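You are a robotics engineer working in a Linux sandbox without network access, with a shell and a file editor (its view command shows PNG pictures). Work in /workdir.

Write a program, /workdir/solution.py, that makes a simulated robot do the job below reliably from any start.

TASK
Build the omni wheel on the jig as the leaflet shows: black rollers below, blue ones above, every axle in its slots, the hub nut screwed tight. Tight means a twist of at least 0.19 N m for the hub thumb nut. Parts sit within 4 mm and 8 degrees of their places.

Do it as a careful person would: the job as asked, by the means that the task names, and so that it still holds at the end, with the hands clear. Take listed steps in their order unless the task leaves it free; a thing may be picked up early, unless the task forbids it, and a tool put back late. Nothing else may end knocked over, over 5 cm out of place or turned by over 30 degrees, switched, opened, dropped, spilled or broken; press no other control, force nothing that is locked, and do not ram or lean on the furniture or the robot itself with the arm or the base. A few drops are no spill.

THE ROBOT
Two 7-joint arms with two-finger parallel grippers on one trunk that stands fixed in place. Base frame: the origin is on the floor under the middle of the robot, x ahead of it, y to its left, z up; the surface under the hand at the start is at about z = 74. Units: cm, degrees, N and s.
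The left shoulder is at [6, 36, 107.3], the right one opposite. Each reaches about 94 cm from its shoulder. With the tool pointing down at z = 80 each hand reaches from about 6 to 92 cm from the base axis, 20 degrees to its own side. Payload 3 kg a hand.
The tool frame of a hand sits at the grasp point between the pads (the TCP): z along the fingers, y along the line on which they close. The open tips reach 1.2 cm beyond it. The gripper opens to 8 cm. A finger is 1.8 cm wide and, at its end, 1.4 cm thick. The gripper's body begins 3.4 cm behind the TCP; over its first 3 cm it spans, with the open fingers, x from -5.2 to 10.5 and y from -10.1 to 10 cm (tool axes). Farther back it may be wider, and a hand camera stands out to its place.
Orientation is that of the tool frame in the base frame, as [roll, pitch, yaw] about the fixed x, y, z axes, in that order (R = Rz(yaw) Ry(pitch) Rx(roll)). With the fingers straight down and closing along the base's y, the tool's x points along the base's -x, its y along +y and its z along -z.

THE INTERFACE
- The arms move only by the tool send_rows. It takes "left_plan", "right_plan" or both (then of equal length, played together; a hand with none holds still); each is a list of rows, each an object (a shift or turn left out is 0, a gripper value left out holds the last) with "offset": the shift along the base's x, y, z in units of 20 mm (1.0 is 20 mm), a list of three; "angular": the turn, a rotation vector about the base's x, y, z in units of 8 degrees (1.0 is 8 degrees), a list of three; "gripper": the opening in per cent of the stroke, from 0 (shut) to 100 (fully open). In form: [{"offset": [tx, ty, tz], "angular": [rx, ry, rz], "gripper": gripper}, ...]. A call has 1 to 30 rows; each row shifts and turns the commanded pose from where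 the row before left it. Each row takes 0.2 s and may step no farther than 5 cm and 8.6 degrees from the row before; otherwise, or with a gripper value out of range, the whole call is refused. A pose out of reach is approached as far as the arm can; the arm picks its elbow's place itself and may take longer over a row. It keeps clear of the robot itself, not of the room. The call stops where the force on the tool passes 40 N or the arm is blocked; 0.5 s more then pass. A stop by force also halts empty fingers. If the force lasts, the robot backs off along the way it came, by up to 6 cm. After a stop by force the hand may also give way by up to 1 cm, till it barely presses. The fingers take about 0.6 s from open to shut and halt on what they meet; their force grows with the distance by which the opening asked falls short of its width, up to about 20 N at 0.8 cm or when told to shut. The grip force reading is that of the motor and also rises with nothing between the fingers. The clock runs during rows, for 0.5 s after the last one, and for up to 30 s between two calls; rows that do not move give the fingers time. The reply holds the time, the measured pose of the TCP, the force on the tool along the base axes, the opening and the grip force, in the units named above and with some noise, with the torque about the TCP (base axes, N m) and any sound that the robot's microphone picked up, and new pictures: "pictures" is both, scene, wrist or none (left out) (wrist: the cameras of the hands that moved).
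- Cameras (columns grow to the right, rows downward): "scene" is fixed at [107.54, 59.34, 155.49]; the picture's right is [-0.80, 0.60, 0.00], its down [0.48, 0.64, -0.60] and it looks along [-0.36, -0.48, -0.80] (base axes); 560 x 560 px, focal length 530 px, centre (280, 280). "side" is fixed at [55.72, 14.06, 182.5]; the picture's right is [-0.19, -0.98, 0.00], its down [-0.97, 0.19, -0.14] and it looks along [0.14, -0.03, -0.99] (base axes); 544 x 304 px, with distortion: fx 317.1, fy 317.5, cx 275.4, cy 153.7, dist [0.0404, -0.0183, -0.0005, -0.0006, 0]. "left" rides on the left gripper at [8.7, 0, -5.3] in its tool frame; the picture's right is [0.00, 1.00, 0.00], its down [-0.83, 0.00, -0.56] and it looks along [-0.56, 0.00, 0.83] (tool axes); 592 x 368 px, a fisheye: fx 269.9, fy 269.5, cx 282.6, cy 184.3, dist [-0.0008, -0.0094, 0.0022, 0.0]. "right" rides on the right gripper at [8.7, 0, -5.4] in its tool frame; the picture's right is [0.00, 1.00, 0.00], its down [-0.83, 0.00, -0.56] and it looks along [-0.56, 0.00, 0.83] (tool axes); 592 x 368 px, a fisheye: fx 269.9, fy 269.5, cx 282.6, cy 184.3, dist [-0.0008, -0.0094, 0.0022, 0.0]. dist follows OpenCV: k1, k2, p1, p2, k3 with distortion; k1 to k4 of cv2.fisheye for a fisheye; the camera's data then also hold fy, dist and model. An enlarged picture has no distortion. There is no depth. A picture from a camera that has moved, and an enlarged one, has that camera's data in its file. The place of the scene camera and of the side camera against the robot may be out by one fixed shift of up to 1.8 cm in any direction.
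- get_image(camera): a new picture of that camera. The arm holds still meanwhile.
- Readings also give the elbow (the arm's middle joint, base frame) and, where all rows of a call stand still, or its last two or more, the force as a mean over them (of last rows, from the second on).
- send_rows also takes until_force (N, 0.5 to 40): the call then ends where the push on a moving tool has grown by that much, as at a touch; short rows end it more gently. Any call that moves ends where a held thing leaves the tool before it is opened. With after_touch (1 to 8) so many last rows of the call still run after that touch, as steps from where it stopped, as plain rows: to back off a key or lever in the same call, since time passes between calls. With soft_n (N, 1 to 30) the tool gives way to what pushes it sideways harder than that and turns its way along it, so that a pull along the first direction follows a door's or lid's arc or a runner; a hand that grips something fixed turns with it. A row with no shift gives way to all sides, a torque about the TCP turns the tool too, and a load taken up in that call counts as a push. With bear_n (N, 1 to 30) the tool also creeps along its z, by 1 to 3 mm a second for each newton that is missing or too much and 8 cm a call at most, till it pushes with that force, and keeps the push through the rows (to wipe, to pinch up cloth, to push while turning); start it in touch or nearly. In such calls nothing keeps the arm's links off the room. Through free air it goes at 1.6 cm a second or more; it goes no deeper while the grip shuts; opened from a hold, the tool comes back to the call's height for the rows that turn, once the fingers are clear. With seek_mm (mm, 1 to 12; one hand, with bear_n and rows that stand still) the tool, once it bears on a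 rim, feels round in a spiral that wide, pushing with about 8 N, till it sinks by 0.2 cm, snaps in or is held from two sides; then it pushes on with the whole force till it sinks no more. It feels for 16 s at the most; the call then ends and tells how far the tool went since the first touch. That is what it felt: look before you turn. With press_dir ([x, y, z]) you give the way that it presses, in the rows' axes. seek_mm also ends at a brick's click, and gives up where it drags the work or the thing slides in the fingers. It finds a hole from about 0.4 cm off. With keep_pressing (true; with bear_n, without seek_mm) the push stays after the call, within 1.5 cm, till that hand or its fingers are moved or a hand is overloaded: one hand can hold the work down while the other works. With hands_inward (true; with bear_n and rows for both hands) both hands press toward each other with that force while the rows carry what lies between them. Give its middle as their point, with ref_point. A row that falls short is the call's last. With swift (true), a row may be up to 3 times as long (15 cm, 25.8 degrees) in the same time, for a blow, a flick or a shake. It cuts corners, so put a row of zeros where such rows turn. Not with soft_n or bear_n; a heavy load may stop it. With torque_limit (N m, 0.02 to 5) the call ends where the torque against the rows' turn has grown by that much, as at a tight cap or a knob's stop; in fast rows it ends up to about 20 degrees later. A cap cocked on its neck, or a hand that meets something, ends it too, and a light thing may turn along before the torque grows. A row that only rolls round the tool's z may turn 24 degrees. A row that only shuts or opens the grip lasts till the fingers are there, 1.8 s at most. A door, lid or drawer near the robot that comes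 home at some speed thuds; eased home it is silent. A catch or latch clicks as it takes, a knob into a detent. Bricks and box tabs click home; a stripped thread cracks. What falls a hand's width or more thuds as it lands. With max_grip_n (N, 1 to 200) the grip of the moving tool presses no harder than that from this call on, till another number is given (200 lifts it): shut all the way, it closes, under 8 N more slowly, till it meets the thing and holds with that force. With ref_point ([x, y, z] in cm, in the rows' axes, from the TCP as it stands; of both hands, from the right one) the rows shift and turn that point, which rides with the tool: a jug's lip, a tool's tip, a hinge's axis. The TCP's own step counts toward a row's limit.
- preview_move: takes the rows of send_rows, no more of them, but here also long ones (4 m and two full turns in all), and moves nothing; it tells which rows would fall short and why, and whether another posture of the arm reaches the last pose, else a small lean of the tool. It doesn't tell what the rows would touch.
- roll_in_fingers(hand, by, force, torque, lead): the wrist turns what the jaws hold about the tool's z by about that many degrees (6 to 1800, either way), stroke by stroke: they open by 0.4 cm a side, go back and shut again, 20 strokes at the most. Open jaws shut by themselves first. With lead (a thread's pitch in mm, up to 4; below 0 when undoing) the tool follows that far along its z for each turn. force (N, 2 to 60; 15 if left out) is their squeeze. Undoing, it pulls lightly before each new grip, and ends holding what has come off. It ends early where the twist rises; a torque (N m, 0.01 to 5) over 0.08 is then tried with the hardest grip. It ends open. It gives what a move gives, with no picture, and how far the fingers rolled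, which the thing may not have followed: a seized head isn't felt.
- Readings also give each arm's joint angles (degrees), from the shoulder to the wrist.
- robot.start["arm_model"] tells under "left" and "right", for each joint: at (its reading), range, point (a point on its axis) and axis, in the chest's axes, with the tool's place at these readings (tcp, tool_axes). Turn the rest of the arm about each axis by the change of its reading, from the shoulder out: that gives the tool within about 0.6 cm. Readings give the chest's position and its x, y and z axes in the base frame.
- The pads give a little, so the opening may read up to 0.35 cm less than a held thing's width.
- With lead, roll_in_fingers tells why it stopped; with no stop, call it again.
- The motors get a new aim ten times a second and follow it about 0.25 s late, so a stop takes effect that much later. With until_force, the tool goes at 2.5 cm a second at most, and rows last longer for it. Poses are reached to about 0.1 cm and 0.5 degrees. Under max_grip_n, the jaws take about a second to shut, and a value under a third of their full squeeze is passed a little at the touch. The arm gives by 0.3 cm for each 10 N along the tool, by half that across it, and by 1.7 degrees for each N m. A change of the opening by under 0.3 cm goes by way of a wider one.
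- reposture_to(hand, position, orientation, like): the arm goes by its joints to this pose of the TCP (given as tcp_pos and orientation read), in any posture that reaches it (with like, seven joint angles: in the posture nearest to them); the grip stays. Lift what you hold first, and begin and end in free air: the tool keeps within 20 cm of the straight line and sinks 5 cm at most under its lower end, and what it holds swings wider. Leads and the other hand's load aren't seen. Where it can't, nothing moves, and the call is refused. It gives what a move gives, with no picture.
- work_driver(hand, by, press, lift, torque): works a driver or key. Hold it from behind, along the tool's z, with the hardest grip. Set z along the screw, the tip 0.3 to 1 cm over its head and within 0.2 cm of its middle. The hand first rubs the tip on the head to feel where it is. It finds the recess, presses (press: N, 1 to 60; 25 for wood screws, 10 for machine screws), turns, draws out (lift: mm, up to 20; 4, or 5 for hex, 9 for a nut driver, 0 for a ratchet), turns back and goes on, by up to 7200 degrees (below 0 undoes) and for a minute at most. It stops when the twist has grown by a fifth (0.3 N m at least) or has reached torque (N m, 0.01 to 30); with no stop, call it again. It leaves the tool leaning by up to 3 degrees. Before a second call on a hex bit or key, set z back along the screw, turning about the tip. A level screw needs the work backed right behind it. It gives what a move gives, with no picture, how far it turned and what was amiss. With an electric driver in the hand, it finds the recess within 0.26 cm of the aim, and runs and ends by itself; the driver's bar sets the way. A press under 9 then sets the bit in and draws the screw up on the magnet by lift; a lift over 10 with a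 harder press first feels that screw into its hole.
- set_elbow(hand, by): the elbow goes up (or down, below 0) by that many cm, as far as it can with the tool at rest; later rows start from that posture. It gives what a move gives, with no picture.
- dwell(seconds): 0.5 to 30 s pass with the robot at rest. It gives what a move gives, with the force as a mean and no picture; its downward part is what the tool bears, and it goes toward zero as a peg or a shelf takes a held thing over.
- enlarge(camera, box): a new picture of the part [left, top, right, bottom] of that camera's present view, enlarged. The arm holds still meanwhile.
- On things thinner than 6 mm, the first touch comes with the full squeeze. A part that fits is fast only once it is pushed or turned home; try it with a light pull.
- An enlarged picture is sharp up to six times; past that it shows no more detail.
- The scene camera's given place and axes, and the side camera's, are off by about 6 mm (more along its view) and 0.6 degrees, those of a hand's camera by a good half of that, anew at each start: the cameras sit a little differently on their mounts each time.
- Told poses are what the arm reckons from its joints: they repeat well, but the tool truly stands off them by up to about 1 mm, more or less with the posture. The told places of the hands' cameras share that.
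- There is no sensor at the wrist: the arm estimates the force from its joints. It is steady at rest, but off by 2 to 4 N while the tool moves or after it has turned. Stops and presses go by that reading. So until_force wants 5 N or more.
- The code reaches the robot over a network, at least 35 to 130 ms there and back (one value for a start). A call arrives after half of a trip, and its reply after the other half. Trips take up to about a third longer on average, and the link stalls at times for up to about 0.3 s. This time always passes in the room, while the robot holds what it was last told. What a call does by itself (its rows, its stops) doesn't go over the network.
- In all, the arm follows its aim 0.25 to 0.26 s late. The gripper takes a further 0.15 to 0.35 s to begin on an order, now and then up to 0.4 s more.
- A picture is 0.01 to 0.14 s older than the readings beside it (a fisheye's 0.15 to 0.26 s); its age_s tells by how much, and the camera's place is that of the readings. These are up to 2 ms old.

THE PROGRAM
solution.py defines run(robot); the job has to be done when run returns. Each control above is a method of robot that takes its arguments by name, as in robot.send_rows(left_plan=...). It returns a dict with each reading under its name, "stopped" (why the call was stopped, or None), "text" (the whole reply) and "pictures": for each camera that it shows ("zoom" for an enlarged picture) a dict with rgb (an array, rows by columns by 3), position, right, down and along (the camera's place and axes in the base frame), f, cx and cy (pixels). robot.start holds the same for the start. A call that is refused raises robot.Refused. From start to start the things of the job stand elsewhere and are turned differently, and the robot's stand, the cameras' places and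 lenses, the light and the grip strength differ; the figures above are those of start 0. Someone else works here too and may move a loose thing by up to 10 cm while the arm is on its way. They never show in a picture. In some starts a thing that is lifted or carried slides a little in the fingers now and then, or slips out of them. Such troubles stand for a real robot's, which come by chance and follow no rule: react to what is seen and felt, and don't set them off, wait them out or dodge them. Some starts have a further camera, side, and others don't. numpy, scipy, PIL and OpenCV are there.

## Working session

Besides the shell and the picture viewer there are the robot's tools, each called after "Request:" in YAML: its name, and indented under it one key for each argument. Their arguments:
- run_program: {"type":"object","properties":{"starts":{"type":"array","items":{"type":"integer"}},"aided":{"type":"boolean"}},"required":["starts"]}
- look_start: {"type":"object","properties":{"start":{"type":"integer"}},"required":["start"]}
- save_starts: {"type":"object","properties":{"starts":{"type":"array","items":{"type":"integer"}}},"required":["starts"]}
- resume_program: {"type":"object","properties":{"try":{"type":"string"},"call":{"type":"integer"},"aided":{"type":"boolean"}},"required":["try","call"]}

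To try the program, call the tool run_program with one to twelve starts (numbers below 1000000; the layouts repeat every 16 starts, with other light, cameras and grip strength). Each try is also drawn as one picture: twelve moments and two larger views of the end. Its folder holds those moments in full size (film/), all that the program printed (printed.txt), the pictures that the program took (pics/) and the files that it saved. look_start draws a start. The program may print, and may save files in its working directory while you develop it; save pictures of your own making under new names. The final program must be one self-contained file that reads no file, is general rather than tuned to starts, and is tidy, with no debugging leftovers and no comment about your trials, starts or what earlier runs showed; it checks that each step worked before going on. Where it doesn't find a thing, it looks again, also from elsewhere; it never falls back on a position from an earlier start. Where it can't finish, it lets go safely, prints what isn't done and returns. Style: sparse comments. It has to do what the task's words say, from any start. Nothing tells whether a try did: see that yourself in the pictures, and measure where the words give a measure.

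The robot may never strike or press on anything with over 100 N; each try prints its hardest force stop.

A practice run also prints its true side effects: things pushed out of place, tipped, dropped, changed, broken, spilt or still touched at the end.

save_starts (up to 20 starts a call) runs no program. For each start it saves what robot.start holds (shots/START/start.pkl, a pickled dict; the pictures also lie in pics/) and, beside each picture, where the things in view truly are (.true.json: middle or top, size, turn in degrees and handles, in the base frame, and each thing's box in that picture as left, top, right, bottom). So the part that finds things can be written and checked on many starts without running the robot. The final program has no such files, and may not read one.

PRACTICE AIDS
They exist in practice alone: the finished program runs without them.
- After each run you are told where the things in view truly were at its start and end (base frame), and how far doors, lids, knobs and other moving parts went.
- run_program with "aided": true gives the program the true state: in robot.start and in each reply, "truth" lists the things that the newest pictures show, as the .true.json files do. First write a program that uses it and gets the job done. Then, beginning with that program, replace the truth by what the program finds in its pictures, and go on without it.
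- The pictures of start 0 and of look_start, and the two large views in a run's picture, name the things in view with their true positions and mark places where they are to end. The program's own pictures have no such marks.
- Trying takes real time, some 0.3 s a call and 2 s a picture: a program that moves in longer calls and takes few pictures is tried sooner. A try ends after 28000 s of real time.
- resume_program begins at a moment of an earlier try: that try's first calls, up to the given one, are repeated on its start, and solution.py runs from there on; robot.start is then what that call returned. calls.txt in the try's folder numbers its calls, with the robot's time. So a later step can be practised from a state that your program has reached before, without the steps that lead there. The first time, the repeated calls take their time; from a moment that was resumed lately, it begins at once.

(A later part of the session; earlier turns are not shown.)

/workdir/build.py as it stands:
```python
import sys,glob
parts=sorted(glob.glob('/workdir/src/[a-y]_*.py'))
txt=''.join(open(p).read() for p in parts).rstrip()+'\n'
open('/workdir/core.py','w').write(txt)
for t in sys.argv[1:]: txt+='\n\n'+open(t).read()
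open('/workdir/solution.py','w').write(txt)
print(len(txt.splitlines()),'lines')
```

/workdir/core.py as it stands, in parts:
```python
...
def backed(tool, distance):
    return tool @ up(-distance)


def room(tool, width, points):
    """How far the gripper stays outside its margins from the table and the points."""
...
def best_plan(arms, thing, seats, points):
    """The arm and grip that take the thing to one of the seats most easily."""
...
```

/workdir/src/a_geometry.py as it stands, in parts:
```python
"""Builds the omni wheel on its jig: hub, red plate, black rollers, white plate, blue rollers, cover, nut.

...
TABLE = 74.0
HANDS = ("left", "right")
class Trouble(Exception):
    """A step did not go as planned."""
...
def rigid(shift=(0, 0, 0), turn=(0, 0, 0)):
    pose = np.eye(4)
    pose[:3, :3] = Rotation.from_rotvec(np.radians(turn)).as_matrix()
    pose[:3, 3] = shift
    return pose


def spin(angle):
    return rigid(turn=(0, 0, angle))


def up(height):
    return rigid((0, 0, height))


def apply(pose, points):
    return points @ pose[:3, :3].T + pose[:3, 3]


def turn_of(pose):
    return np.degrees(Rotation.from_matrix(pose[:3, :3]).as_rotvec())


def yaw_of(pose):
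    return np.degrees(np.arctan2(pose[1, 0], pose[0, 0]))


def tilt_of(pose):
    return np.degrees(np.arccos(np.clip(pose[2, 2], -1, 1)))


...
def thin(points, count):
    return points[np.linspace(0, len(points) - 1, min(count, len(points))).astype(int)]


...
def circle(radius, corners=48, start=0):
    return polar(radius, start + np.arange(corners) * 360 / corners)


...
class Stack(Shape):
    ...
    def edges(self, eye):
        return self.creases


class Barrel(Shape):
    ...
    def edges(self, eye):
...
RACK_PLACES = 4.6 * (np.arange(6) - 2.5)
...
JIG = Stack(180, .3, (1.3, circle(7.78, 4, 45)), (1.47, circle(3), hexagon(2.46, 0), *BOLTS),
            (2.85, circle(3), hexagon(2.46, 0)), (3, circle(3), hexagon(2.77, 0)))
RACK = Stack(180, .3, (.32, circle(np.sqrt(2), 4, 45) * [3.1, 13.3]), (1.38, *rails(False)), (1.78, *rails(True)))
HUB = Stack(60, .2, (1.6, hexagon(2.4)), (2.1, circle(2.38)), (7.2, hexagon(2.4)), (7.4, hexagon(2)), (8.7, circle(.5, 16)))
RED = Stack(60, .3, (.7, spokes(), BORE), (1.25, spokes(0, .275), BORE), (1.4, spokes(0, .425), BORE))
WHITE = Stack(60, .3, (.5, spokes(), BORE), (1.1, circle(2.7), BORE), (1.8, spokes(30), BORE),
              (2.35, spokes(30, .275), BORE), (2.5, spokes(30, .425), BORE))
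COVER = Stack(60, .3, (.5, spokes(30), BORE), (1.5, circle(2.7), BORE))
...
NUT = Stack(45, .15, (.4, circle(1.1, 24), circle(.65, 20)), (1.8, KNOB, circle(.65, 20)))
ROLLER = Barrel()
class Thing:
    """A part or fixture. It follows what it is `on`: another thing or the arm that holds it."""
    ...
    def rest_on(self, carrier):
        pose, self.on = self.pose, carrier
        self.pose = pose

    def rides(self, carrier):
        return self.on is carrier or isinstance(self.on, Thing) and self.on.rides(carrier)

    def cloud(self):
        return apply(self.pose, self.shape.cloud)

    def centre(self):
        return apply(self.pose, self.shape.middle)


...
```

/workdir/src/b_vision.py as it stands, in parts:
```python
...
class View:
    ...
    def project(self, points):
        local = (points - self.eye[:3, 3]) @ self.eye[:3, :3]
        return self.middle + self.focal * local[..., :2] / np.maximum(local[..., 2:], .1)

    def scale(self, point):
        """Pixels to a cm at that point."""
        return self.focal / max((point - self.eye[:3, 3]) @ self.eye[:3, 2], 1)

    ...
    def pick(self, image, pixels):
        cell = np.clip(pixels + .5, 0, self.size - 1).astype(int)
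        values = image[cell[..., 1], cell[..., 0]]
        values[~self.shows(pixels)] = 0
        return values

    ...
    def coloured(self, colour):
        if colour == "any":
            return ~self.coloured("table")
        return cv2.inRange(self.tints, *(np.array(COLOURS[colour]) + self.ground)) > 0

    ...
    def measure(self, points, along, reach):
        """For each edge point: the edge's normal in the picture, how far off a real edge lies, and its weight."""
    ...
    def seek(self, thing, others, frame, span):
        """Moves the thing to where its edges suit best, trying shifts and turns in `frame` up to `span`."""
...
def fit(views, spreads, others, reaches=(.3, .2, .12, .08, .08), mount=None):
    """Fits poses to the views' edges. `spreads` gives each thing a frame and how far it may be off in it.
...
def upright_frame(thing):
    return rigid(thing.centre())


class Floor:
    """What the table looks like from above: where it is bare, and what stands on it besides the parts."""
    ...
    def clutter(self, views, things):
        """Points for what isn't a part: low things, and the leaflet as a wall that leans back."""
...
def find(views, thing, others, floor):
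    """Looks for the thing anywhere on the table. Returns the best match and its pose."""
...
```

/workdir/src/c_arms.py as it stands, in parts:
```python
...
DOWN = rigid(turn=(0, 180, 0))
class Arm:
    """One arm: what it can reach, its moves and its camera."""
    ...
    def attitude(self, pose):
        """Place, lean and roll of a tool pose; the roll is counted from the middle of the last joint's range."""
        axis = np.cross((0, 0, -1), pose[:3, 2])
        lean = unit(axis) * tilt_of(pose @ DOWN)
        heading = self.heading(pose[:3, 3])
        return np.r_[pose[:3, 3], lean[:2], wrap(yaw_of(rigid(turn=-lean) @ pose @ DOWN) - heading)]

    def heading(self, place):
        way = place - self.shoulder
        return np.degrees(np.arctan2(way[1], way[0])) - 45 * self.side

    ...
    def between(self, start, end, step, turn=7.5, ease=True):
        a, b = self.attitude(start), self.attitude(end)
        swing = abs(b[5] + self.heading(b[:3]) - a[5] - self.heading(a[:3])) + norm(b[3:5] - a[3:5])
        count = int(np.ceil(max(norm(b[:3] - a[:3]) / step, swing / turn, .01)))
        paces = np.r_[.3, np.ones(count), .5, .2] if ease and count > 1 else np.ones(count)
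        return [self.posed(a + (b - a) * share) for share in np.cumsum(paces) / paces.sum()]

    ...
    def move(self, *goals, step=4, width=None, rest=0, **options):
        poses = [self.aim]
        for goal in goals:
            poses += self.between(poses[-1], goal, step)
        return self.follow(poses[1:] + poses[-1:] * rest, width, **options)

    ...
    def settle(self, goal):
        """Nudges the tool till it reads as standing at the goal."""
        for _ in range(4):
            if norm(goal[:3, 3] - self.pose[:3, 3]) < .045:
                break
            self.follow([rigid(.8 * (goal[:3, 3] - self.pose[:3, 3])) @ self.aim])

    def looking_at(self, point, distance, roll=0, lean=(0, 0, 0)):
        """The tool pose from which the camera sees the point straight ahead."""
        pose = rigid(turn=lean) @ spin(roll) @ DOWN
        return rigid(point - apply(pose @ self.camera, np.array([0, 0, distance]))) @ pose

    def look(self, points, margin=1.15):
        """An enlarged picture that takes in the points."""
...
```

```bash
cd /workdir && cat > src/e_bench.py <<'EOF'

# ---------------------------------------------------------------- the bench

ON_TABLE = 1, 1, .1, .3, .3, 6
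IN_PLACE = .3, .3, .1, .3, .3, 2
IN_HAND = .4, .08, .4, 1, 8, 1.5


def level(thing, height=TABLE):
    return rigid((*thing.pose[:2, 3], height), (0, 0, yaw_of(thing.pose)))


class Bench:
    """Knows what stands where, and moves the arms among it."""

    def __init__(self, robot):
        self.robot, self.arms = robot, [Arm(robot, name) for name in HANDS]
        self.things, self.clutter = [], np.zeros((0, 3))

    def others(self, thing):
        return [other for other in self.things if other is not thing]

    def obstacles(self, moving):
        return np.vstack([self.clutter] + [t.cloud() for t in self.things if t is not moving and not t.rides(moving)])

    def route(self, arm, goal):
        """The lowest way up, over and down on which the hand and its load stay clear."""
        points = self.obstacles(arm)
        load = [apply(inv(arm.pose), thin(t.cloud(), 400)) for t in self.things if t.rides(arm)]
        tree = cKDTree(points if load else np.zeros((1, 3)))

        def clear(tool):
            carried = apply(tool, np.vstack(load or [[0, 0, -9]]))
            return room(tool, arm.width, points) > .7 and carried[:, 2].min() > TABLE + 2.5 and tree.query(carried)[0].min() > 1.1

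        lowest = max(arm.aim[2, 3], goal[2, 3], 0 if load else TABLE + 13)
        for height in np.arange(lowest, 116, 1):
            corners = [up(height - pose[2, 3]) @ pose for pose in (arm.aim, goal)]
            if all(clear(tool) for tool in arm.between(*corners, 1.5, ease=False)):
                return [*corners, goal]
        raise Trouble("no clear way for the %s hand" % arm.name)

    def go(self, arm, goal, width=None):
        for other in self.arms:
            if other is not arm:
                self.park(other)
        self.travel(arm, self.route(arm, goal), width)

    def travel(self, arm, poses, width=None):
        stop = arm.move(*poses, width=width, rest=1)
        if stop:
            raise Trouble("the %s hand was stopped on its way: %s" % (arm.name, stop))

    def park(self, arm):
        spot = rigid((40, 46 * arm.side, 102)) @ DOWN
        if norm(arm.aim[:3, 3] - spot[:3, 3]) > 1:
            self.travel(arm, self.route(arm, spot))

    def overview(self, x=62, height=100):
        views = []
        for arm in self.arms:
            for y in (36 * arm.side, 10 * arm.side):
                self.go(arm, rigid((x, y, height)) @ DOWN, 8)
                views.append(arm.look([(far, y + side, TABLE) for far in (58, 98) for side in (-22, 22)], 1))
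        return views

    def calibrate(self, arm, rack):
        """Finds how the camera sits on the hand, from four sides of a rack."""
        middle, start, views = rack.centre(), rack.pose, []
        ahead = arm.heading(middle) + 45 * arm.side
        for roll, lean in ((70, 0), (0, 20), (-70, 0), (-160, -20)):
            self.go(arm, arm.looking_at(middle + (3, 0, 0), 24, ahead + roll * arm.side, (0, lean, 0)))
            view = arm.look(middle + np.array([(0, 13, 0), (0, -13, 0), (14, 0, 0), (-4, 0, 0)]), 1)
            view.seek(rack, self.things, upright_frame(rack), (1.5, 1.5, .75, 0, 0, 2))
            view.seek(rack, self.things, upright_frame(rack), (.36, .36, .36, 0, 0, .7))
            fit([view], {rack: (upright_frame(rack), (1, 1, 1, 1, 1, 3))}, self.things, (.15, .12, .08, .08))
            view.eye, rack.pose = start @ inv(rack.pose) @ view.eye, start
            views.append(view)
        spread = {rack: (upright_frame(rack), (1, 1, .1, .05, .05, 3))}
        arm.mount = fit(views, spread, self.things, (.1, .1, .08, .08, .06, .06), arm.mount)
        return min(view.match(rack, self.things) for view in views)

    def locate(self, view, thing, reach=.7, turn=3, spread=IN_PLACE):
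        """Corrects the place of a standing thing from one picture. Returns how well it then matches."""
        view.seek(thing, self.things, upright_frame(thing), (reach, reach, 0, 0, 0, turn))
        fit([view], {thing: (upright_frame(thing), spread)}, self.things, (.15, .12, .08, .06, .06))
        return view.match(thing, self.things)

    def locate_held(self, view, thing):
        view.seek(thing, self.things, view.tool, (.7, 0, .7, 0, 12, 0))
        fit([view], {thing: (view.tool, IN_HAND)}, self.things, (.15, .12, .08, .06, .06))
        return view.match(thing, self.things)
EOF
cat > src/f_job.py <<'EOF'

# ---------------------------------------------------------------- the job

# How high over its seat a part stands when the tight fit begins.
ENTRY = {HUB: 1.6, RED: 5.3, WHITE: 3.9, COVER: 1.4, ROLLER: 1.4, NUT: 0}


def offset(thing, seat):
    """How far the thing is from the seat: sideways, upward and in degrees."""
    error = inv(seat) @ thing.pose
    angle = np.degrees(np.arccos(min(abs(error[0, 0]), 1))) if thing.shape is ROLLER else tilt_of(error)
    shift = thing.pose[:3, 3] - seat[:3, 3]
    return norm(shift[:2]), shift[2], angle


class Job(Bench):
    def __init__(self, robot):
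        super().__init__(robot)
        self.jig, self.hub = Thing("jig", JIG, "grey"), Thing("hub", HUB, "pale")
        self.red, self.white = Thing("red plate", RED, "red"), Thing("white plate", WHITE, "pale")
        self.cover, self.nut = Thing("cover", COVER, "yellow"), Thing("nut", NUT, "black")
        self.racks = [Thing("rack", RACK, "any") for _ in range(2)]
        self.rollers = {"black": [], "blue": []}

    def survey(self):
        views = self.overview()
        floor = Floor(views)
        for thing in (self.red, self.cover, self.jig, self.white, *self.racks, self.hub, self.nut):
            match, pose = find(views, thing, self.things, floor)
            if match < .4:
                raise Trouble("the %s wasn't found" % thing.name)
            thing.pose = pose
            thing.pose = level(thing)
            self.things.append(thing)
        blue = lambda rack: sum(view.pick(view.coloured("blue"), view.project(rack.cloud())).sum() for view in views)
        for rack, colour in zip(sorted(self.racks, key=blue), self.rollers):
            self.rollers[colour] = [Thing(colour + " roller", ROLLER, colour, rigid((0, y, 1.6)), rack) for y in RACK_PLACES]
            self.things += self.rollers[colour]
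        self.clutter = floor.clutter(views, self.things)
        for arm, own in zip(self.arms[::-1], (views[2:], views[:2])):
            self.calibrate(arm, min(self.racks, key=lambda rack: norm(rack.centre() - arm.shoulder)))
            for view in own:
                view.eye = view.told @ arm.mount
        for thing in (self.red, self.cover, self.jig, self.white, self.hub, self.nut):
            view = max(views, key=lambda view: len(view.edges(thing, self.things)[0]) * view.scale(thing.centre()))
            self.locate(view, thing, 1.2, 3, ON_TABLE)
        self.clutter = Floor(views).clutter(views, self.things)

    def take(self, thing, plan):
        arm, grip = plan.arm, plan.grip
        hold = inv(thing.pose) @ plan.take @ grip.pose
        self.go(arm, backed(thing.pose @ hold, 4), grip.wide)
        view = arm.look(thing.cloud())
        if self.locate(view, thing, 1, 6, ON_TABLE) < .4:
            raise Trouble("the %s isn't where it was" % thing.name)
        tool = thing.pose @ hold
        arm.move(backed(tool, 2.6), step=1.5)
        stop = arm.move(tool, step=.5, until_force=10)
        if stop:
            raise Trouble("blocked: " + stop)
        arm.settle(tool)
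        arm.grip(0)
        if abs(arm.width - grip.shut) > .5:
            raise Trouble("no grip on the " + thing.name)
        thing.rest_on(arm)
        thing.pose = rigid(arm.pose[:3, 1] * ((arm.pose[:3, 3] - tool[:3, 3]) @ arm.pose[:3, 1])) @ thing.pose
        arm.move(up(2) @ arm.aim, step=1)

    def sight(self, arm, thing, base, seat):
        """Measures the held thing and its base in one picture."""
        near = base.cloud()
        view = arm.look(np.vstack([thing.cloud(), near[norm(near - (base.pose @ seat)[:3, 3], axis=1) < 6]]))
        return self.locate(view, base), self.locate_held(view, thing)

    def put(self, thing, plan, base, seat):
        arm = plan.arm
        tool = lambda height: up(height) @ base.pose @ seat @ inv(thing.local)
        entry = ENTRY[thing.shape]
        self.go(arm, tool(entry + 2.2))
        self.sight(arm, thing, base, seat)
        arm.move(tool(entry + .4), step=1)
        self.sight(arm, thing, base, seat)
        arm.move(tool(entry + .3))
        arm.settle(tool(entry + .3))
        bias = rigid(arm.aim[:3, 3] - tool(entry + .3)[:3, 3])
        arm.move(bias @ tool(-.1), step=.3, until_force=8)
        self.sight(arm, thing, base, seat)
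        self.result(thing, base.pose @ seat)
        thing.rest_on(base)
        arm.grip(plan.grip.wide)
        arm.move(backed(arm.aim, 4), step=1.2)
        self.sight_free(arm, thing, base, seat)
        self.result(thing, base.pose @ seat)

    def result(self, thing, seat):
        return offset(thing, seat)

    def sight_free(self, arm, thing, base, seat):
        near = base.cloud()
        view = arm.look(np.vstack([thing.cloud(), near[norm(near - (base.pose @ seat)[:3, 3], axis=1) < 6]]))
        return self.locate(view, base), self.locate(view, thing, .4, 3, (.2, .2, .3, 3, 3, 3))

    def plan(self, things, base, seats):
        plans = [(best_plan(self.arms, thing, [(0, base.pose @ seat) for seat in seats], self.obstacles(thing)), thing) for thing in things]
        return min(plans, key=lambda pair: pair[0].cost)

    def mount(self, things, base, seats):
        plan, thing = self.plan(things, base, seats)
        if plan.arm is None:
            return None
        seat = inv(base.pose) @ plan.put @ inv(plan.take) @ thing.pose
        self.take(thing, plan)
        self.put(thing, plan, base, seat)
        return thing

    def build(self):
        self.survey()
        self.mount([self.hub], self.jig, [up(1.4) @ spin(30)])
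        self.mount([self.red], self.hub, [up(2.1)])
        seats = [spin(60 * k) @ rigid((6.4, 0, .95), (0, 0, 90)) for k in range(6)]
        loose = list(self.rollers["black"])
        while loose:
            roller = self.mount(loose, self.red, seats)
            if roller is None:
                break
            loose.remove(roller)
            seats.pop(np.argmin([norm(seat[:3, 3] - roller.local[:3, 3]) for seat in seats]))


def run(robot):
    Job(robot).build()
EOF
cat > dev/log.py <<'EOF'
import pickle, time, traceback, os
np.set_printoptions(precision=2, suppress=True, linewidth=200)
LOGF = open('log.txt', 'w'); NOW = [0]; PIC = [0]; CALLS = [0]; TRUTH = [None]
def log(*a): LOGF.write('%4d %6.1f ' % (CALLS[0], NOW[0]) + ' '.join(str(np.round(x, 2)) if isinstance(x, (float, np.floating, np.ndarray)) else str(x) for x in a) + '\n'); LOGF.flush()
def p6(p): return np.r_[p[:3, 3], turn_of(p)].round(2)
def overlay(v, things, others, tag):
    im = np.uint8(v.rgb[:, :, ::-1]).copy()
    for t in things:
        P, A = v.edges(t, others)
        if len(P) == 0: continue
        X = apply(t.pose, P); n, off, w = v.measure(X, A @ t.pose[:3, :3].T, 4)
        for q, o, ww in zip(v.project(X), off, w):
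            cv2.circle(im, tuple(int(x) for x in q * 16), 14, (0, 255, 0) if abs(o) < 1.5 and ww > .15 else (255, 0, 255), -1, cv2.LINE_AA, 4)
    cv2.imwrite('o%03d_%s.jpg' % (v.number, tag), im)
class Spy:
    def __init__(s, robot): s.r = robot; s.start = robot.start; s.Refused = robot.Refused
    def __getattr__(s, name):
        f = getattr(s.r, name)
        def call(**k):
            r = f(**k); CALLS[0] += 1; NOW[0] = r.get('time_s', NOW[0])
            if r.get('truth'): TRUTH[0] = r['truth']
            if r.get('stopped'): log('   STOP', name, r['stopped'])
            for line in r['text'].split('\n'):
                if line.split(':')[0].strip() in ('sound', 'heard') or 'sound' in line.lower(): log('   SOUND', line)
            if name in ('roll_in_fingers', 'preview_move'): log('   TEXT', ' | '.join(l for l in r['text'].split('\n') if not l.startswith(('left_', 'right_', 'chest'))))
            return r
        return call
def hook(cls, name, before=None, after=None):
    f = getattr(cls, name)
    def g(self, *a, **k):
        s = before(self, *a, **k) if before else None
        r = f(self, *a, **k)
        if after: after(self, r, s, *a, **k)
        return r
    setattr(cls, name, g)
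VIEWS = []
def _view(self, r, s, picture, mount, tool, width, ground=None):
    PIC[0] += 1; self.number = PIC[0]
    VIEWS.append(dict(picture={k: (v if k != 'rgb' else cv2.imencode('.png', v)[1]) for k, v in picture.items()}, mount=mount, tool=tool, width=width, ground=self.ground, things=[(t.name, t.pose) for t in JOB[0].things], truth=TRUTH[0]))
hook(View, '__init__', after=_view)
JOB = [None]
hook(Bench, '__init__', before=lambda self, robot: JOB.__setitem__(0, self))
def _loc(tag):
    def after(self, r, s, view, thing, *a, **k):
        d = thing.pose[:3, 3] - s[:3, 3]
        log('  ', tag, view.number, thing.name, 'match', float(r), 'moved', d, turn_of(thing.pose @ inv(s)), 'at', p6(thing.pose))
        view.fitted = getattr(view, 'fitted', []) + [thing]
        overlay(view, view.fitted[-2:], self.things, 'fit')
    return after
hook(Bench, 'locate', lambda self, view, thing, *a, **k: thing.pose, _loc('locate'))
hook(Bench, 'locate_held', lambda self, view, thing, *a, **k: thing.pose, _loc('held'))
hook(Bench, 'calibrate', after=lambda self, r, s, arm, rack: log('calibrate', arm.name, float(r), p6(arm.mount), p6(rack.pose)))
hook(Bench, 'route', lambda self, *a: time.process_time(), lambda self, r, s, arm, goal: log('   route', arm.name, arm.attitude(goal).round(1), 'h', float(r[0][2, 3]), 'cpu', time.process_time() - s))
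def _follow(self, r, s, poses, width=None, **k):
    log('     follow', self.name, len(poses), width, k, 'err', self.pose[:3, 3] - poses[-1][:3, 3], turn_of(self.pose @ inv(poses[-1])), 'w', self.width, 'F', self.force, 'T', self.torque)
hook(Arm, 'follow', after=_follow)
def _plan(self, r, s, *a, **k):
    p, t = r
    log('plan', t.name, p.arm and (p.arm.name, round(p.cost, 2), p.arm.attitude(p.take @ p.grip.pose).round(1), p.arm.attitude(p.put @ p.grip.pose).round(1)), 'cpu', time.process_time() - s)
hook(Job, 'plan', lambda self, *a, **k: time.process_time(), _plan)
if hasattr(Job, 'result'): hook(Job, 'result', after=lambda self, r, s, thing, seat: log('RESULT', thing.name, np.array(r)))
_T = Trouble.__init__
Trouble.__init__ = lambda self, *a: (log('TROUBLE', *a), _T(self, *a))[1]
_run = run
def run(robot):
    try: _run(Spy(robot))
    except Exception: log(traceback.format_exc()); print(traceback.format_exc()[-600:])
    pickle.dump(VIEWS, open('views.pkl', 'wb'))
EOF
python3 build.py dev/log.py && python3 -c "import core"
```

```text
1047 lines
```

Request:
run_program:
  starts: [4,9]
  aided: true

```text
start 4: the program ran to its end; ended at 166 s after 80 calls; force stops 0; side effects: none; picture: runs/010_start4/film.png
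truly, at the start (base frame, cm): wheel hub middle [83.7, -26.5, 78.3], turned 151.0 degrees; red spoke plate middle [83.4, 19.0, 74.7], turned 158.0 degrees; white spoke plate middle [82.3, -9.7, 75.2], turned 38.0 degrees; yellow cover plate middle [79.6, 38.9, 74.7], turned 168.0 degrees; black roller middle [62.0, 31.5, 75.6], turned -90.0 degrees; black roller middle [62.0, 26.9, 75.6], turned -90.0 degrees; black roller middle [62.0, 22.3, 75.6], turned -90.0 degrees; black roller middle [62.0, 17.7, 75.6], turned -90.0 degrees; black roller middle [62.0, 13.1, 75.6], turned -90.0 degrees; black roller middle [62.0, 8.5, 75.6], turned -90.0 degrees; blue roller middle [62.0, -0.5, 75.6], turned -90.0 degrees; blue roller middle [62.0, -5.1, 75.6], turned -90.0 degrees; blue roller middle [62.0, -9.7, 75.6], turned -90.0 degrees; blue roller middle [62.0, -14.3, 75.6], turned -90.0 degrees; blue roller middle [62.0, -18.9, 75.6], turned -90.0 degrees; blue roller middle [62.0, -23.5, 75.6], turned -90.0 degrees
truly, at the end (base frame, cm): wheel hub middle [78.0, 4.0, 81.2], turned 119.0 degrees; red spoke plate middle [78.0, 4.0, 79.8], turned 179.0 degrees; white spoke plate middle [82.3, -9.7, 75.2], turned 38.0 degrees; yellow cover plate middle [79.6, 38.9, 74.7], turned 168.0 degrees; black roller middle [62.0, 31.5, 75.6], turned -90.0 degrees; black roller middle [62.0, 26.9, 75.6], turned -90.0 degrees; black roller middle [62.0, 22.3, 75.6], turned -90.0 degrees; black roller middle [62.0, 17.7, 75.6], turned -90.0 degrees; black roller middle [62.0, 13.1, 75.6], turned -90.0 degrees; black roller middle [62.0, 8.5, 75.6], turned -90.0 degrees; blue roller middle [62.0, -0.5, 75.6], turned -90.0 degrees; blue roller middle [62.0, -5.1, 75.6], turned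 -90.0 degrees; blue roller middle [62.0, -9.7, 75.6], turned -90.0 degrees; blue roller middle [62.0, -14.3, 75.6], turned -90.0 degrees; blue roller middle [62.0, -18.9, 75.6], turned -90.0 degrees; blue roller middle [62.0, -23.5, 75.6], turned -90.0 degrees
Traceback (most recent call last):
  File "solution.py", line 1045, in run
    try: _run(Spy(robot))
         ~~~~^^^^^^^^^^^^
  File "solution.py", line 977, in run
    Job(robot).build()
    ~~~~~~~~~~~~~~~~^^
  File "solution.py", line 969, in build
    roller = self.mount(loose, self.red, seats)
  File "solution.py", line 958, in mount
    self.take(thing, plan)
    ~~~~~~~~~^^^^^^^^^^^^^
  File "solution.py", line 901, in take
    raise Trouble("the %s isn't where it was" % thing.name)
<run_path>.Trouble: the black roller isn't where it was

start 9: the program ran to its end; ended at 283 s after 164 calls; force stops 0; side effects: none; picture: runs/010_start9/film.png
truly, at the start (base frame, cm): wheel hub middle [69.4, -18.0, 78.3], turned -3.0 degrees; red spoke plate middle [77.8, 18.4, 74.7], turned 32.0 degrees; white spoke plate middle [83.2, -18.2, 75.2], turned -164.0 degrees; yellow cover plate middle [74.8, 38.0, 74.7], turned -90.0 degrees; black roller middle [62.0, 31.5, 75.6], turned -90.0 degrees; black roller middle [62.0, 26.9, 75.6], turned -90.0 degrees; black roller middle [62.0, 22.3, 75.6], turned -90.0 degrees; black roller middle [62.0, 17.7, 75.6], turned -90.0 degrees; black roller middle [62.0, 13.1, 75.6], turned -90.0 degrees; black roller middle [62.0, 8.5, 75.6], turned -90.0 degrees; blue roller middle [62.0, -0.5, 75.6], turned -90.0 degrees; blue roller middle [62.0, -5.1, 75.6], turned -90.0 degrees; blue roller middle [62.0, -9.7, 75.6], turned -90.0 degrees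; blue roller middle [62.0, -14.3, 75.6], turned -90.0 degrees; blue roller middle [62.0, -18.9, 75.6], turned -90.0 degrees; blue roller middle [62.0, -23.5, 75.6], turned -90.0 degrees
truly, at the end (base frame, cm): wheel hub middle [78.0, 4.0, 79.7], turned -31.0 degrees; red spoke plate middle [78.0, 3.9, 78.3], turned -32.0 degrees; white spoke plate middle [83.2, -18.2, 75.2], turned -164.0 degrees; yellow cover plate middle [74.8, 38.0, 74.7], turned -90.0 degrees; black roller middle [69.0, -0.3, 75.2], turned 92.0 degrees; black roller middle [79.0, 10.5, 76.0], turned 22.0 degrees; black roller middle [62.0, 22.3, 75.6], turned -90.0 degrees; black roller middle [62.0, 17.7, 75.6], turned -90.0 degrees; black roller middle [79.7, -6.8, 75.2], turned -110.0 degrees; black roller middle [67.1, 12.5, 75.1], turned 149.0 degrees; blue roller middle [62.0, -0.5, 75.6], turned -90.0 degrees; blue roller middle [62.0, -5.1, 75.6], turned -90.0 degrees; blue roller middle [62.0, -9.7, 75.6], turned -90.0 degrees; blue roller middle [62.0, -14.3, 75.6], turned -90.0 degrees; blue roller middle [62.0, -18.9, 75.6], turned -90.0 degrees; blue roller middle [62.0, -23.5, 75.6], turned -90.0 degrees
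```

```bash
cd /workdir && grep -v "follow.* {} err" runs/010_start4/log.txt | cut -c1-230 | head -70; ls runs/010_start4 | head -50
```

```text
   0    0.0    route right [ 40.  -46.  102.    0.   -0.  -28.6] h 105.21 cpu 0.0
   1    3.4    route left [ 62.  36. 100.   0.  -0.  45.] h 104.21 cpu 0.0
   3    6.8    route left [ 62.   10.  100.    0.   -0.   69.9] h 100.0 cpu 0.0
   5   10.1    route left [ 40.   46.  102.    0.   -0.   28.6] h 102.0 cpu 0.01
   6   14.3    route right [ 62. -36. 100.   0.  -0. -45.] h 102.0 cpu 0.0
   8   17.5    route right [ 62.  -10.  100.    0.   -0.  -69.9] h 100.0 cpu 0.0
  10   20.8    route right [  61.7   -8.8   89.4   -0.    -0.  -118.2] h 100.0 cpu 0.01
  12   31.9    route right [ 65.7 -14.3  90.1   0.   20.  -42.2] h 90.07 cpu 0.02
  14   36.4    route right [ 65.2 -17.4  89.4   0.    0.   30.3] h 90.07 cpu 0.02
  16   40.9    route right [ 64.7 -12.3  90.2  -0.  -20.  115.8] h 90.19 cpu 0.03
  18   46.0 calibrate right 0.84 [ 0.21 -0.1   0.02 -0.21  0.24 -0.26] [ 62.08 -12.08  74.01  -0.02   0.03   0.17]
  18   46.0    route right [ 40.  -46.  102.    0.   -0.  -28.6] h 102.0 cpu 0.04
  20   55.4    route left [ 62.   19.4  89.3   0.   -0.  118.9] h 102.0 cpu 0.04
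  22   60.3    route left [65.1 24.6 90.1 -0.  20.  43.3] h 90.08 cpu 0.02
  24   64.9    route left [ 64.   28.4  89.3  -0.   -0.  -30.2] h 90.08 cpu 0.02
  26   69.3    route left [  64.3   24.1   90.1   -0.   -20.  -116.1] h 90.11 cpu 0.02
  28   74.5 calibrate left 0.68 [ 0.05 -0.05  0.61 -0.24  0.01  0.12] [  62.06   24.64   74.     -0.01   -0.01 -179.97]
  28   74.5    locate 2 red plate match 0.77 moved [-0.    0.58 -0.05] [ 0.03 -0.    0.13] at [83.55 19.07 73.95  0.03 -0.02 38.17]
  28   74.5    locate 1 cover match 0.84 moved [ 0.39  0.04 -0.01] [-0.03  0.04 -0.07] at [79.61 38.98 73.99 -0.01  0.05 47.71]
  28   74.5    locate 2 jig match 0.74 moved [ 0.27  0.08 -0.1 ] [-0.08 -0.13 -0.14] at [78.17  3.99 73.9  -0.17 -0.04 89.95]
  28   74.5    locate 4 white plate match 0.87 moved [0.05 0.41 0.05] [-0.13 -0.1   0.35] at [82.32 -9.74 74.05 -0.16 -0.05 38.02]
  28   74.5    locate 3 hub match 0.76 moved [-0.09  0.41 -0.05] [-0.06 -0.13  0.6 ] at [ 83.74 -26.52  73.95  -0.09  -0.11  31.44]
  28   74.5    locate 3 nut match 0.94 moved [-0.08  0.46 -0.02] [0.01 0.04 2.02] at [ 88.9  -37.02  73.98   0.03   0.03  60.61]
  28   74.5 plan hub ('right', np.float64(2.7), array([ 83.7, -26.5,  81.2,   8.7,  -4.9,   9.5]), array([ 78.1,   4. ,  82.6,   4.9,  -8.8, -44. ])) cpu 0.04
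  28   74.5    route left [ 40.   46.  102.    0.   -0.   28.6] h 102.0 cpu 0.04
  30   84.3    route right [ 83.4 -27.1  85.2   8.7  -4.9   9.9] h 102.0 cpu 0.04
  32   90.6    locate 13 hub match 0.98 moved [ 0.13 -0.04  0.09] [ 0.16 -0.15 -0.08] at [ 83.87 -26.56  74.04   0.02  -0.3   31.36]
  34   93.9      follow right 9 None {'until_force': 10} err [ 0.19  0.14 -0.01] [-0.11 -0.16  0.07] w 4.0 F [ 0.  -2.1  0.8] T [0.21 0.06 0.2 ]
  37   97.8    route right [ 78.2   4.   86.4   4.7  -8.9 -44. ] h 86.41 cpu 0.11
  39  101.3    locate 14 jig match 0.63 moved [-0.03 -0.11  0.08] [-0.01 -0.04  0.18] at [78.14  3.88 73.97 -0.2  -0.06 90.13]
  39  101.3    held 14 hub match 0.92 moved [0.02 0.04 0.04] [ 1.05 -0.01  0.7 ] at [78.39  4.2  79.11  0.92 -0.    0.88]
  41  103.3    locate 15 jig match 0.7 moved [0.01 0.06 0.02] [ 0.   -0.02  0.03] at [78.15  3.94 73.99 -0.22 -0.08 90.16]
  41  103.3    held 15 hub match 0.94 moved [-0.01  0.07  0.01] [ 0.19  0.32 -0.59] at [78.32  4.09 77.31  0.01  0.27 -0.47]
  47  109.3    STOP send_rows stopped in row 5 (right hand): the force on the tool changed by as much as was asked; the commanded pose now lies on the row's line, as far along as the tool got
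  47  109.3      follow right 10 None {'until_force': 8} err [0.17 0.12 1.65] [ 0.18 -0.07 -0.16] w 2.35 F [-1.1  1.6  0. ] T [-0.2  -0.11  0.11]
  48  109.3    locate 16 jig match 0.77 moved [ 0.01 -0.03 -0.02] [-0.02  0.09 -0.02] at [78.15  3.91 73.97 -0.17  0.   90.14]
  48  109.3    held 16 hub match 0.94 moved [-0.   -0.01 -0.04] [-0.05  0.07 -0.01] at [78.11  3.93 76.92  0.04 -0.19 -0.01]
  48  109.3 RESULT hub [0.04 1.55 0.17]
  51  112.6    locate 17 jig match 0.85 moved [ 0.01 -0.01 -0.03] [0.01 0.15 0.03] at [78.16  3.91 73.95 -0.04  0.11 90.17]
  51  112.6    locate 17 hub match 0.94 moved [-0.02 -0.01  0.03] [-0.05 -0.03 -0.02] at [78.1   3.91 76.93 -0.   -0.08 -0.01]
  51  112.6 RESULT hub [0.05 1.58 0.15]
  51  112.6 plan red plate ('left', np.float64(0.64), array([  79.2,   18.4,   75.4,    0. ,   -0. , -113.3]), array([ 74.3,   1.7,  80.5,  -0. ,  -0.1, -78.3])) cpu 0.03
  51  112.6    route right [ 40.  -46.  102.    0.   -0.  -28.6] h 102.0 cpu 0.07
  52  119.2    route left [  79.2   18.4   79.4    0.    -0.  -113.3] h 102.0 cpu 0.05
  55  128.4    locate 18 red plate match 0.82 moved [-0.09  0.    0.09] [-0.11 -0.12  0.05] at [83.46 19.07 74.04 -0.12 -0.09 38.22]
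  57  131.8      follow left 9 None {'until_force': 10} err [-0.07 -0.05 -0.01] [-0.    0.01 -0.22] w 2.27 F [ 1.  -1.  -0.5] T [0.32 0.31 0.01]
  63  137.7    route left [ 74.3   1.7  88.   -0.   -0.1 -78.6] h 89.02 cpu 0.1
  65  141.6    locate 19 hub match 0.94 moved [0.05 0.21 0.  ] [ 0.04  0.04 -2.97] at [78.15  4.12 76.93  0.03 -0.04 -2.98]
  65  141.6    held 19 red plate match 0.78 moved [ 0.01 -0.02  0.01] [0.15 0.03 0.04] at [78.02  3.86 86.52  0.26 -0.17 59.86]
  67  143.6    locate 20 hub match 0.83 moved [ 0.03 -0.08  0.02] [ 0.08 -0.05  1.7 ] at [78.17  4.04 76.96  0.12 -0.09 -1.28]
  67  143.6    held 20 red plate match 0.77 moved [ 0.02 -0.01  0.01] [-0.15  0.01  0.05] at [78.07  4.08 84.72  0.01 -0.3  57.21]
  73  153.0      follow left 22 None {'until_force': 8} err [-0.1  -0.01  0.11] [ 0.04 -0.15  0.09] w 1.15 F [-1.5  0.7  0.7] T [-0.09  0.1   0.12]
  74  153.0    locate 21 hub match 0.66 moved [-0.07  0.   -0.04] [0.01 0.13 0.71] at [78.11  4.04 76.91  0.13  0.04 -0.57]
  74  153.0    held 21 red plate match 0.82 moved [ 0.01  0.01 -0.  ] [ 0.07  0.04 -0.07] at [78.1   4.05 79.12  0.1  -0.3  58.74]
  74  153.0 RESULT red plate [0.01 0.11 0.26]
  77  156.5    locate 22 hub match 0.77 moved [-0.02  0.    0.03] [ 0.02 -0.08 -0.62] at [78.09  4.04 76.94  0.15 -0.04 -1.19]
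  77  156.5    locate 22 red plate match 0.79 moved [ 0.04  0.   -0.02] [-0.04  0.01  0.7 ] at [78.12  4.06 79.13  0.04 -0.36 58.82]
  77  156.5 RESULT red plate [0.04 0.09 0.24]
  77  156.5 plan black roller ('left', np.float64(1.23), array([62.1, 36.1, 75.9, -0. ,  0. , 44.9]), array([ 71.6,   4.2,  80.3,  -0.2, -20.3, -20.3])) cpu 1.06
  77  156.5    route left [62.1 36.1 79.9 -0.   0.  44.9] h 87.0 cpu 0.05
  80  165.6    locate 23 black roller match 0.16 moved [-0.45 -1.01  0.  ] [ 0.   -0.    6.09] at [  61.6    35.13   75.6    -0.     -0.01 -173.88]
  80  165.6 TROUBLE the black roller isn't where it was
  80  165.6 Traceback (most recent call last):
  File "solution.py", line 1045, in run
    try: _run(Spy(robot))
         ~~~~^^^^^^^^^^^^
  File "solution.py", line 977, in run
    Job(robot).build()
    ~~~~~~~~~~~~~~~~^^
  File "solution.py", line 969, in build
calls.txt
film
film.png
log.txt
o001_fit.jpg
o002_fit.jpg
o003_fit.jpg
o004_fit.jpg
o013_fit.jpg
o014_fit.jpg
o015_fit.jpg
o016_fit.jpg
o017_fit.jpg
o018_fit.jpg
o019_fit.jpg
o020_fit.jpg
o021_fit.jpg
o022_fit.jpg
o023_fit.jpg
pics
printed.txt
solution.py
views.pkl
```

View /workdir/runs/010_start9/film.png

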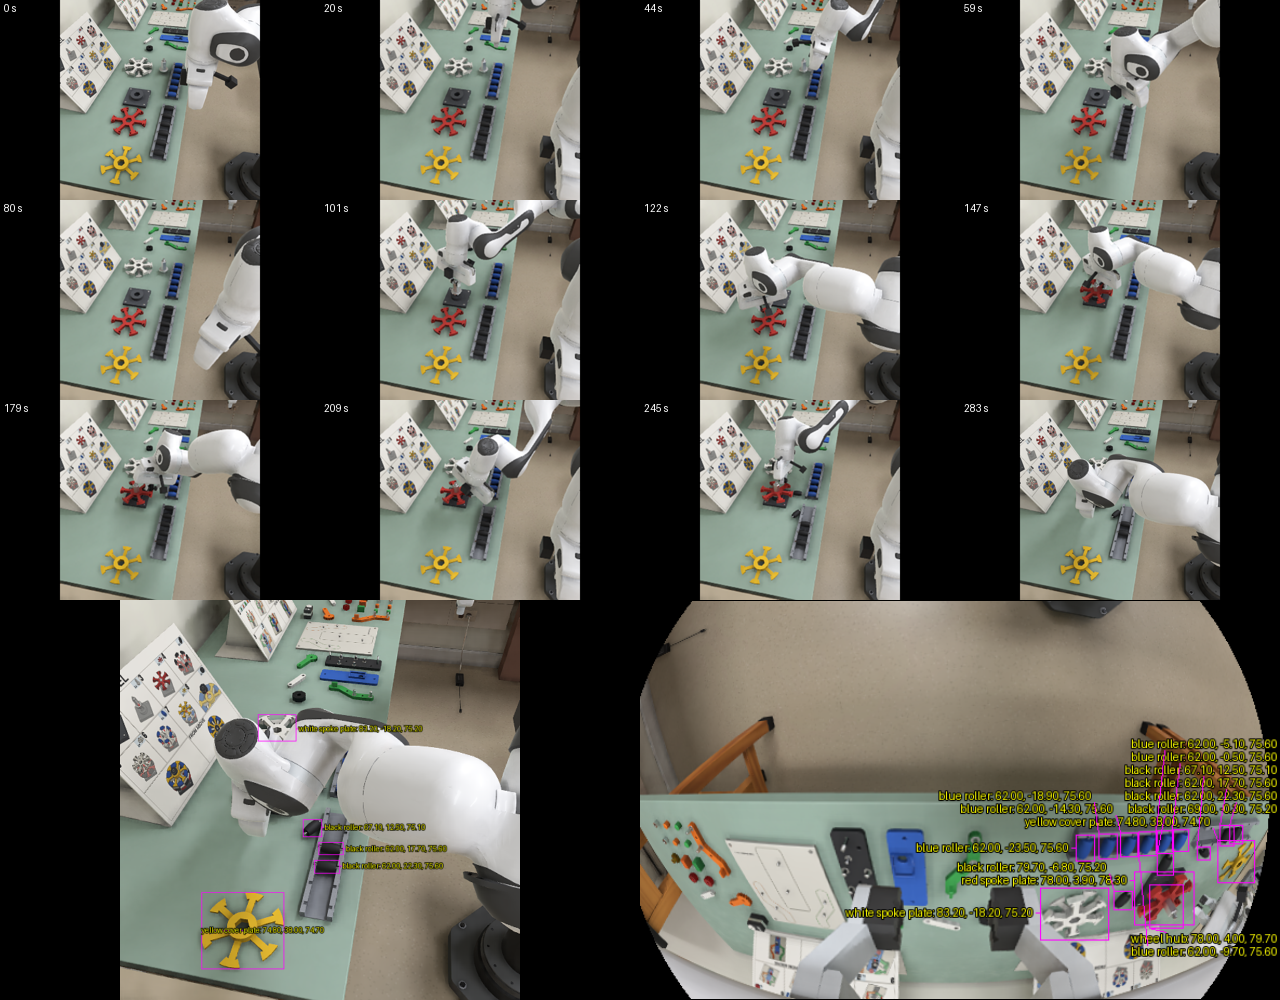

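```bash
cd /workdir && sed -n '/plan hub/,$p' runs/010_start9/log.txt | grep -v "follow.* {} err\|route" | cut -c1-200 | head -64
```

```text
  28   72.6 plan hub ('right', np.float64(3.17), array([ 69.4, -17.9,  81.3,  10. ,  -0.7,  25.8]), array([ 78.1,   4.1,  82.6,   8.5,  -5.1, -14.5])) cpu 0.1
  32   88.6    locate 13 hub match 0.93 moved [-0.08  0.01  0.03] [ 0.25  0.13 -0.37] at [ 69.33 -17.87  74.04   0.26   0.05  -3.65]
  34   91.8      follow right 9 None {'until_force': 10} err [0.01 0.01 0.05] [ 0.14 -0.07  0.25] w 4.0 F [-0.5 -0.5  0.7] T [ 0.05 -0.1   0.14]
  40   99.1    locate 14 jig match 0.73 moved [-0.13  0.03  0.03] [0.24 0.05 0.2 ] at [ 77.96   4.14  73.95   0.09  -0.17 179.8 ]
  40   99.1    held 14 hub match 0.89 moved [-0.04 -0.    0.03] [ 0.16 -0.59 -0.16] at [ 77.96   4.14  79.12   0.16  -0.54 -30.52]
  42  101.0    locate 15 jig match 0.71 moved [ 0.02 -0.02  0.03] [ 0.06 -0.08 -0.01] at [ 77.98   4.12  73.98  -0.03  -0.26 179.79]
  42  101.0    held 15 hub match 0.85 moved [ 0.01 -0.01 -0.  ] [-0.05 -0.19  0.3 ] at [ 78.     4.15  77.36  -0.03  -0.27 -30.16]
  46  105.4    STOP send_rows stopped in row 6 (right hand): the force on the tool changed by as much as was asked; the commanded pose now lies on the row's line, as far along as the tool got
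  46  105.4      follow right 10 None {'until_force': 8} err [0.02 0.   1.45] [ 0.14 -0.12  0.  ] w 2.37 F [-1.  -0.7 -1.4] T [ 0.01 -0.09 -0.03]
  47  105.4    locate 16 jig match 0.75 moved [ 0.01  0.02 -0.03] [ 0.01 -0.02 -0.01] at [ 77.99   4.14  73.95  -0.07  -0.27 179.78]
  47  105.4    held 16 hub match 0.84 moved [-0.    0.03  0.  ] [ 0.05  0.06 -0.02] at [ 77.99   4.14  76.71   0.38   0.01 -30.23]
  47  105.4 RESULT hub [0.01 1.36 0.19]
  50  108.8    locate 17 jig match 0.79 moved [ 0.   -0.01 -0.  ] [-0.07 -0.03  0.01] at [ 77.99   4.13  73.95  -0.11  -0.16 179.78]
  50  108.8    locate 17 hub match 0.36 moved [-0.24 -0.34 -0.12] [-0.41  0.27  3.03] at [ 77.75   3.8   76.59  -0.16   0.13 -27.19]
  50  108.8 RESULT hub [0.41 1.24 0.32]
  50  108.8 plan red plate ('left', np.float64(0.32), array([80.1, 14.8, 75.5,  0. ,  0. ,  3.2]), array([ 75.7,  -0.1,  80.2,  -0.1,   0.2, -44.8])) cpu 0.03
  53  122.2    locate 18 red plate match 0.9 moved [ 0.02 -0.04  0.02] [-0.    0.12 -0.04] at [77.79 18.48 73.98  0.04  0.12 32.21]
  55  125.6      follow left 9 None {'until_force': 10} err [ 0.11  0.23 -0.06] [ 0.02  0.01 -0.11] w 2.29 F [-0.8 -1.1 -0.1] T [ 0.18 -0.11 -0.08]
  63  135.8    locate 19 hub match 0.59 moved [ 0.24  0.46 -0.01] [ 0.    0.08 -0.49] at [ 77.98   4.26  76.58  -0.17   0.21 -27.68]
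  63  135.8    held 19 red plate match 0.85 moved [-0.06 -0.04  0.02] [-0.07  0.13  0.08] at [ 77.78   3.97  86.19  -0.2    0.24 -27.01]
  65  137.7    locate 20 hub match 0.33 moved [ 0.01 -0.13 -0.06] [-0.05  0.03 -1.39] at [ 77.99   4.13  76.52  -0.23   0.22 -29.06]
  65  137.7    held 20 red plate match 0.88 moved [-0.02 -0.01 -0.01] [ 0.05 -0.04 -0.01] at [ 78.11   4.42  84.37  -0.24   0.24 -27.52]
  71  146.9      follow left 22 None {'until_force': 8} err [ 0.09  0.18 -0.  ] [-0.18  0.12  0.15] w 1.15 F [-0.4 -1.3 -1.4] T [0.   0.05 0.02]
  72  146.9    locate 21 hub match 0.42 moved [-0.12 -0.12 -0.01] [-0.02 -0.07 -1.28] at [ 77.87   4.01  76.51  -0.24   0.15 -30.34]
  72  146.9    held 21 red plate match 0.86 moved [0.01 0.01 0.02] [-0.03  0.01 -0.03] at [ 77.96   4.11  78.52  -0.47   0.3  -28.95]
  72  146.9 RESULT red plate [ 0.12 -0.08  0.27]
  75  150.7    locate 22 hub match 0.34 moved [0.16 0.36 0.04] [-0.04 -0.12 -3.66] at [ 78.03   4.37  76.55  -0.24   0.03 -34.  ]
  75  150.7    locate 22 red plate match 0.22 moved [ 0.    0.01 -0.01] [ 0.92 -0.11  3.07] at [ 78.12   4.47  78.56   0.45   0.33 -29.54]
  75  150.7 RESULT red plate [ 0.13 -0.09  0.74]
  75  150.7 plan black roller ('left', np.float64(1.22), array([61.9, 31.6, 75.9,  0. ,  0. , 49.7]), array([ 72.5,   1.2,  79.8,  10.6, -17. ,  13. ])) cpu 0.92
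  77  157.7    locate 23 black roller match 0.91 moved [0.06 0.03 0.01] [-0.    0.07  0.01] at [61.99 31.62 75.63  0.03  0.09  0.16]
  79  160.9      follow left 9 None {'until_force': 10} err [0.07 0.2  0.04] [-0.13 -0.19 -0.16] w 3.15 F [-0.8 -0.6  0.2] T [ 0.   -0.13  0.09]
  84  169.3    locate 24 red plate match 0.2 moved [-0.44 -0.02 -0.02] [-0.05 -0.11 -1.02] at [ 77.68   4.46  78.54   0.43   0.21 -30.56]
  84  169.3    held 24 black roller match 0.84 moved [-0.02  0.05  0.04] [0.26 0.13 0.06] at [ 72.65   1.52  83.16  18.39  -9.66 -59.03]
  86  171.1    locate 25 red plate match 0.3 moved [-0.69  0.2  -0.04] [-0.19  0.02  1.6 ] at [ 76.99   4.66  78.5    0.24   0.18 -28.95]
  86  171.1    held 25 black roller match 0.91 moved [-0.01  0.03 -0.  ] [0.1  0.04 0.07] at [ 72.18   1.55  81.3   18.64  -9.95 -59.73]
  92  177.5      follow left 9 None {'until_force': 8} err [0.08 0.23 0.22] [ 0.03  0.   -0.19] w 2.18 F [-0.4 -0.3  3.6] T [-0.12 -0.04  0.08]
  93  177.5    locate 26 red plate match 0.31 moved [-0.46  0.01 -0.  ] [-0.02 -0.07  0.15] at [ 76.53   4.66  78.49   0.24   0.11 -28.8 ]
  93  177.5    held 26 black roller match 0.81 moved [-0.02  0.   -0.  ] [-0.22 -0.11 -0.09] at [ 71.46   1.3   79.5   18.25 -10.29 -58.63]
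  93  177.5 RESULT black roller [0.4  0.07 0.47]
  96  181.1    locate 27 red plate match 0.26 moved [ 0.22 -0.14  0.01] [ 0.25  0.08 -0.08] at [ 76.75   4.53  78.5    0.46   0.26 -28.88]
  96  181.1    locate 27 black roller match 0.25 moved [ 0.02  0.37 -0.04] [0.03 0.05 2.58] at [ 71.7    1.54  79.46  18.59  -9.59 -56.2 ]
  96  181.1 RESULT black roller [0.53 0.03 2.14]
  96  181.1 plan black roller ('right', np.float64(1.32), array([ 62. ,   8.6,  75.9,   0. ,   0. , -83.4]), array([ 71.1,   7.7,  79.8,  -9.2, -17.4, -17.8])) cpu 0.98
  99  195.0    locate 28 black roller match 0.86 moved [-0.02  0.06  0.05] [ 0.   -0.02 -0.07] at [61.97  8.65 75.65  0.03 -0.    0.09]
 101  198.3      follow right 9 None {'until_force': 10} err [-0.03  0.08  0.1 ] [-0.13  0.3   0.01] w 3.07 F [ 0.2 -0.4  0.7] T [-0.1  -0.06  0.04]
 109  208.8    locate 29 red plate match 0.29 moved [ 0.13 -0.6  -0.  ] [-0.09 -0.15  0.21] at [ 76.89   3.93  78.5    0.41   0.09 -28.67]
 109  208.8    held 29 black roller match 0.7 moved [ 0.15  0.34 -0.07] [ 1.57 -0.77  0.74] at [ 71.21   8.01  83.06 -16.68 -12.39  60.95]
 111  210.6    locate 30 red plate match 0.29 moved [-0.22 -0.11 -0.04] [ 0.13 -0.   -0.2 ] at [ 76.67   3.82  78.46   0.54   0.12 -28.87]
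 111  210.6    held 30 black roller match 0.85 moved [-0.21 -0.21  0.17] [-2.22  1.24 -1.46] at [ 71.03   6.85  81.54 -19.02  -8.29  59.33]
 117  217.0      follow right 9 None {'until_force': 8} err [-0.11  0.11  0.25] [-0.01  0.1  -0.25] w 2.18 F [0.6 1.4 2.3] T [-0.07  0.17  0.15]
 118  217.0    locate 31 red plate match 0.29 moved [-0.69 -0.59  0.01] [-0.05  0.01 -2.07] at [ 75.98   3.23  78.47   0.49   0.11 -30.94]
 118  217.0    held 31 black roller match 0.78 moved [ 0.02 -0.   -0.01] [-0.09  0.05 -0.16] at [ 71.03   7.    79.48 -17.62 -10.71  60.04]
 118  217.0 RESULT black roller [0.73 0.04 1.66]
 121  220.4    locate 32 red plate match 0.23 moved [0.7  0.63 0.01] [0.08 0.07 0.21] at [ 76.68   3.86  78.48   0.55   0.2  -30.73]
 121  220.4    locate 32 black roller match 0.16 moved [-0.42 -0.    0.02] [ 0.53 -0.29 -0.33] at [ 71.3    7.61  79.52 -17.19 -11.21  59.81]
 121  220.4 RESULT black roller [0.5  0.05 1.41]
 121  220.4 plan black roller ('right', np.float64(1.55), array([ 62. ,  13.2,  75.9,   0. ,   0. , -86.1]), array([ 76.6,  -2.7,  79.6,  20.6,  -0.2, -71. ])) cpu 0.58
 123  226.0    locate 33 black roller match 0.78 moved [0.06 0.05 0.02] [0.   0.03 0.04] at [62.03 13.24 75.62  0.03  0.05  0.19]
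 125  229.3      follow right 9 None {'until_force': 10} err [-0.06 -0.01  0.07] [-0.03  0.15  0.11] w 3.11 F [ 0.6 -0.1 -0.1] T [0.01 0.09 0.18]
 133  238.8    locate 34 red plate match 0.18 moved [ 0.47 -0.46 -0.01] [ 0.04 -0.08 -0.89] at [ 77.15   3.4   78.47   0.62   0.12 -31.62]
 133  238.8    held 34 black roller match 0.57 moved [ 0.21  0.11 -0.1 ] [ 0.06 -1.71 -0.45] at [76.75 -2.44 82.93 20.69 -1.72 -0.72]
 135  240.6    locate 35 red plate match 0.28 moved [-0.12 -0.21 -0.02] [-0.01 -0.01 -1.43] at [ 77.03   3.19  78.45   0.62   0.11 -33.05]
 135  240.6    held 35 black roller match 0.68 moved [-0.17  0.01  0.12] [0.07 1.27 0.12] at [76.74 -3.   81.3  20.44  1.15 -1.62]
```

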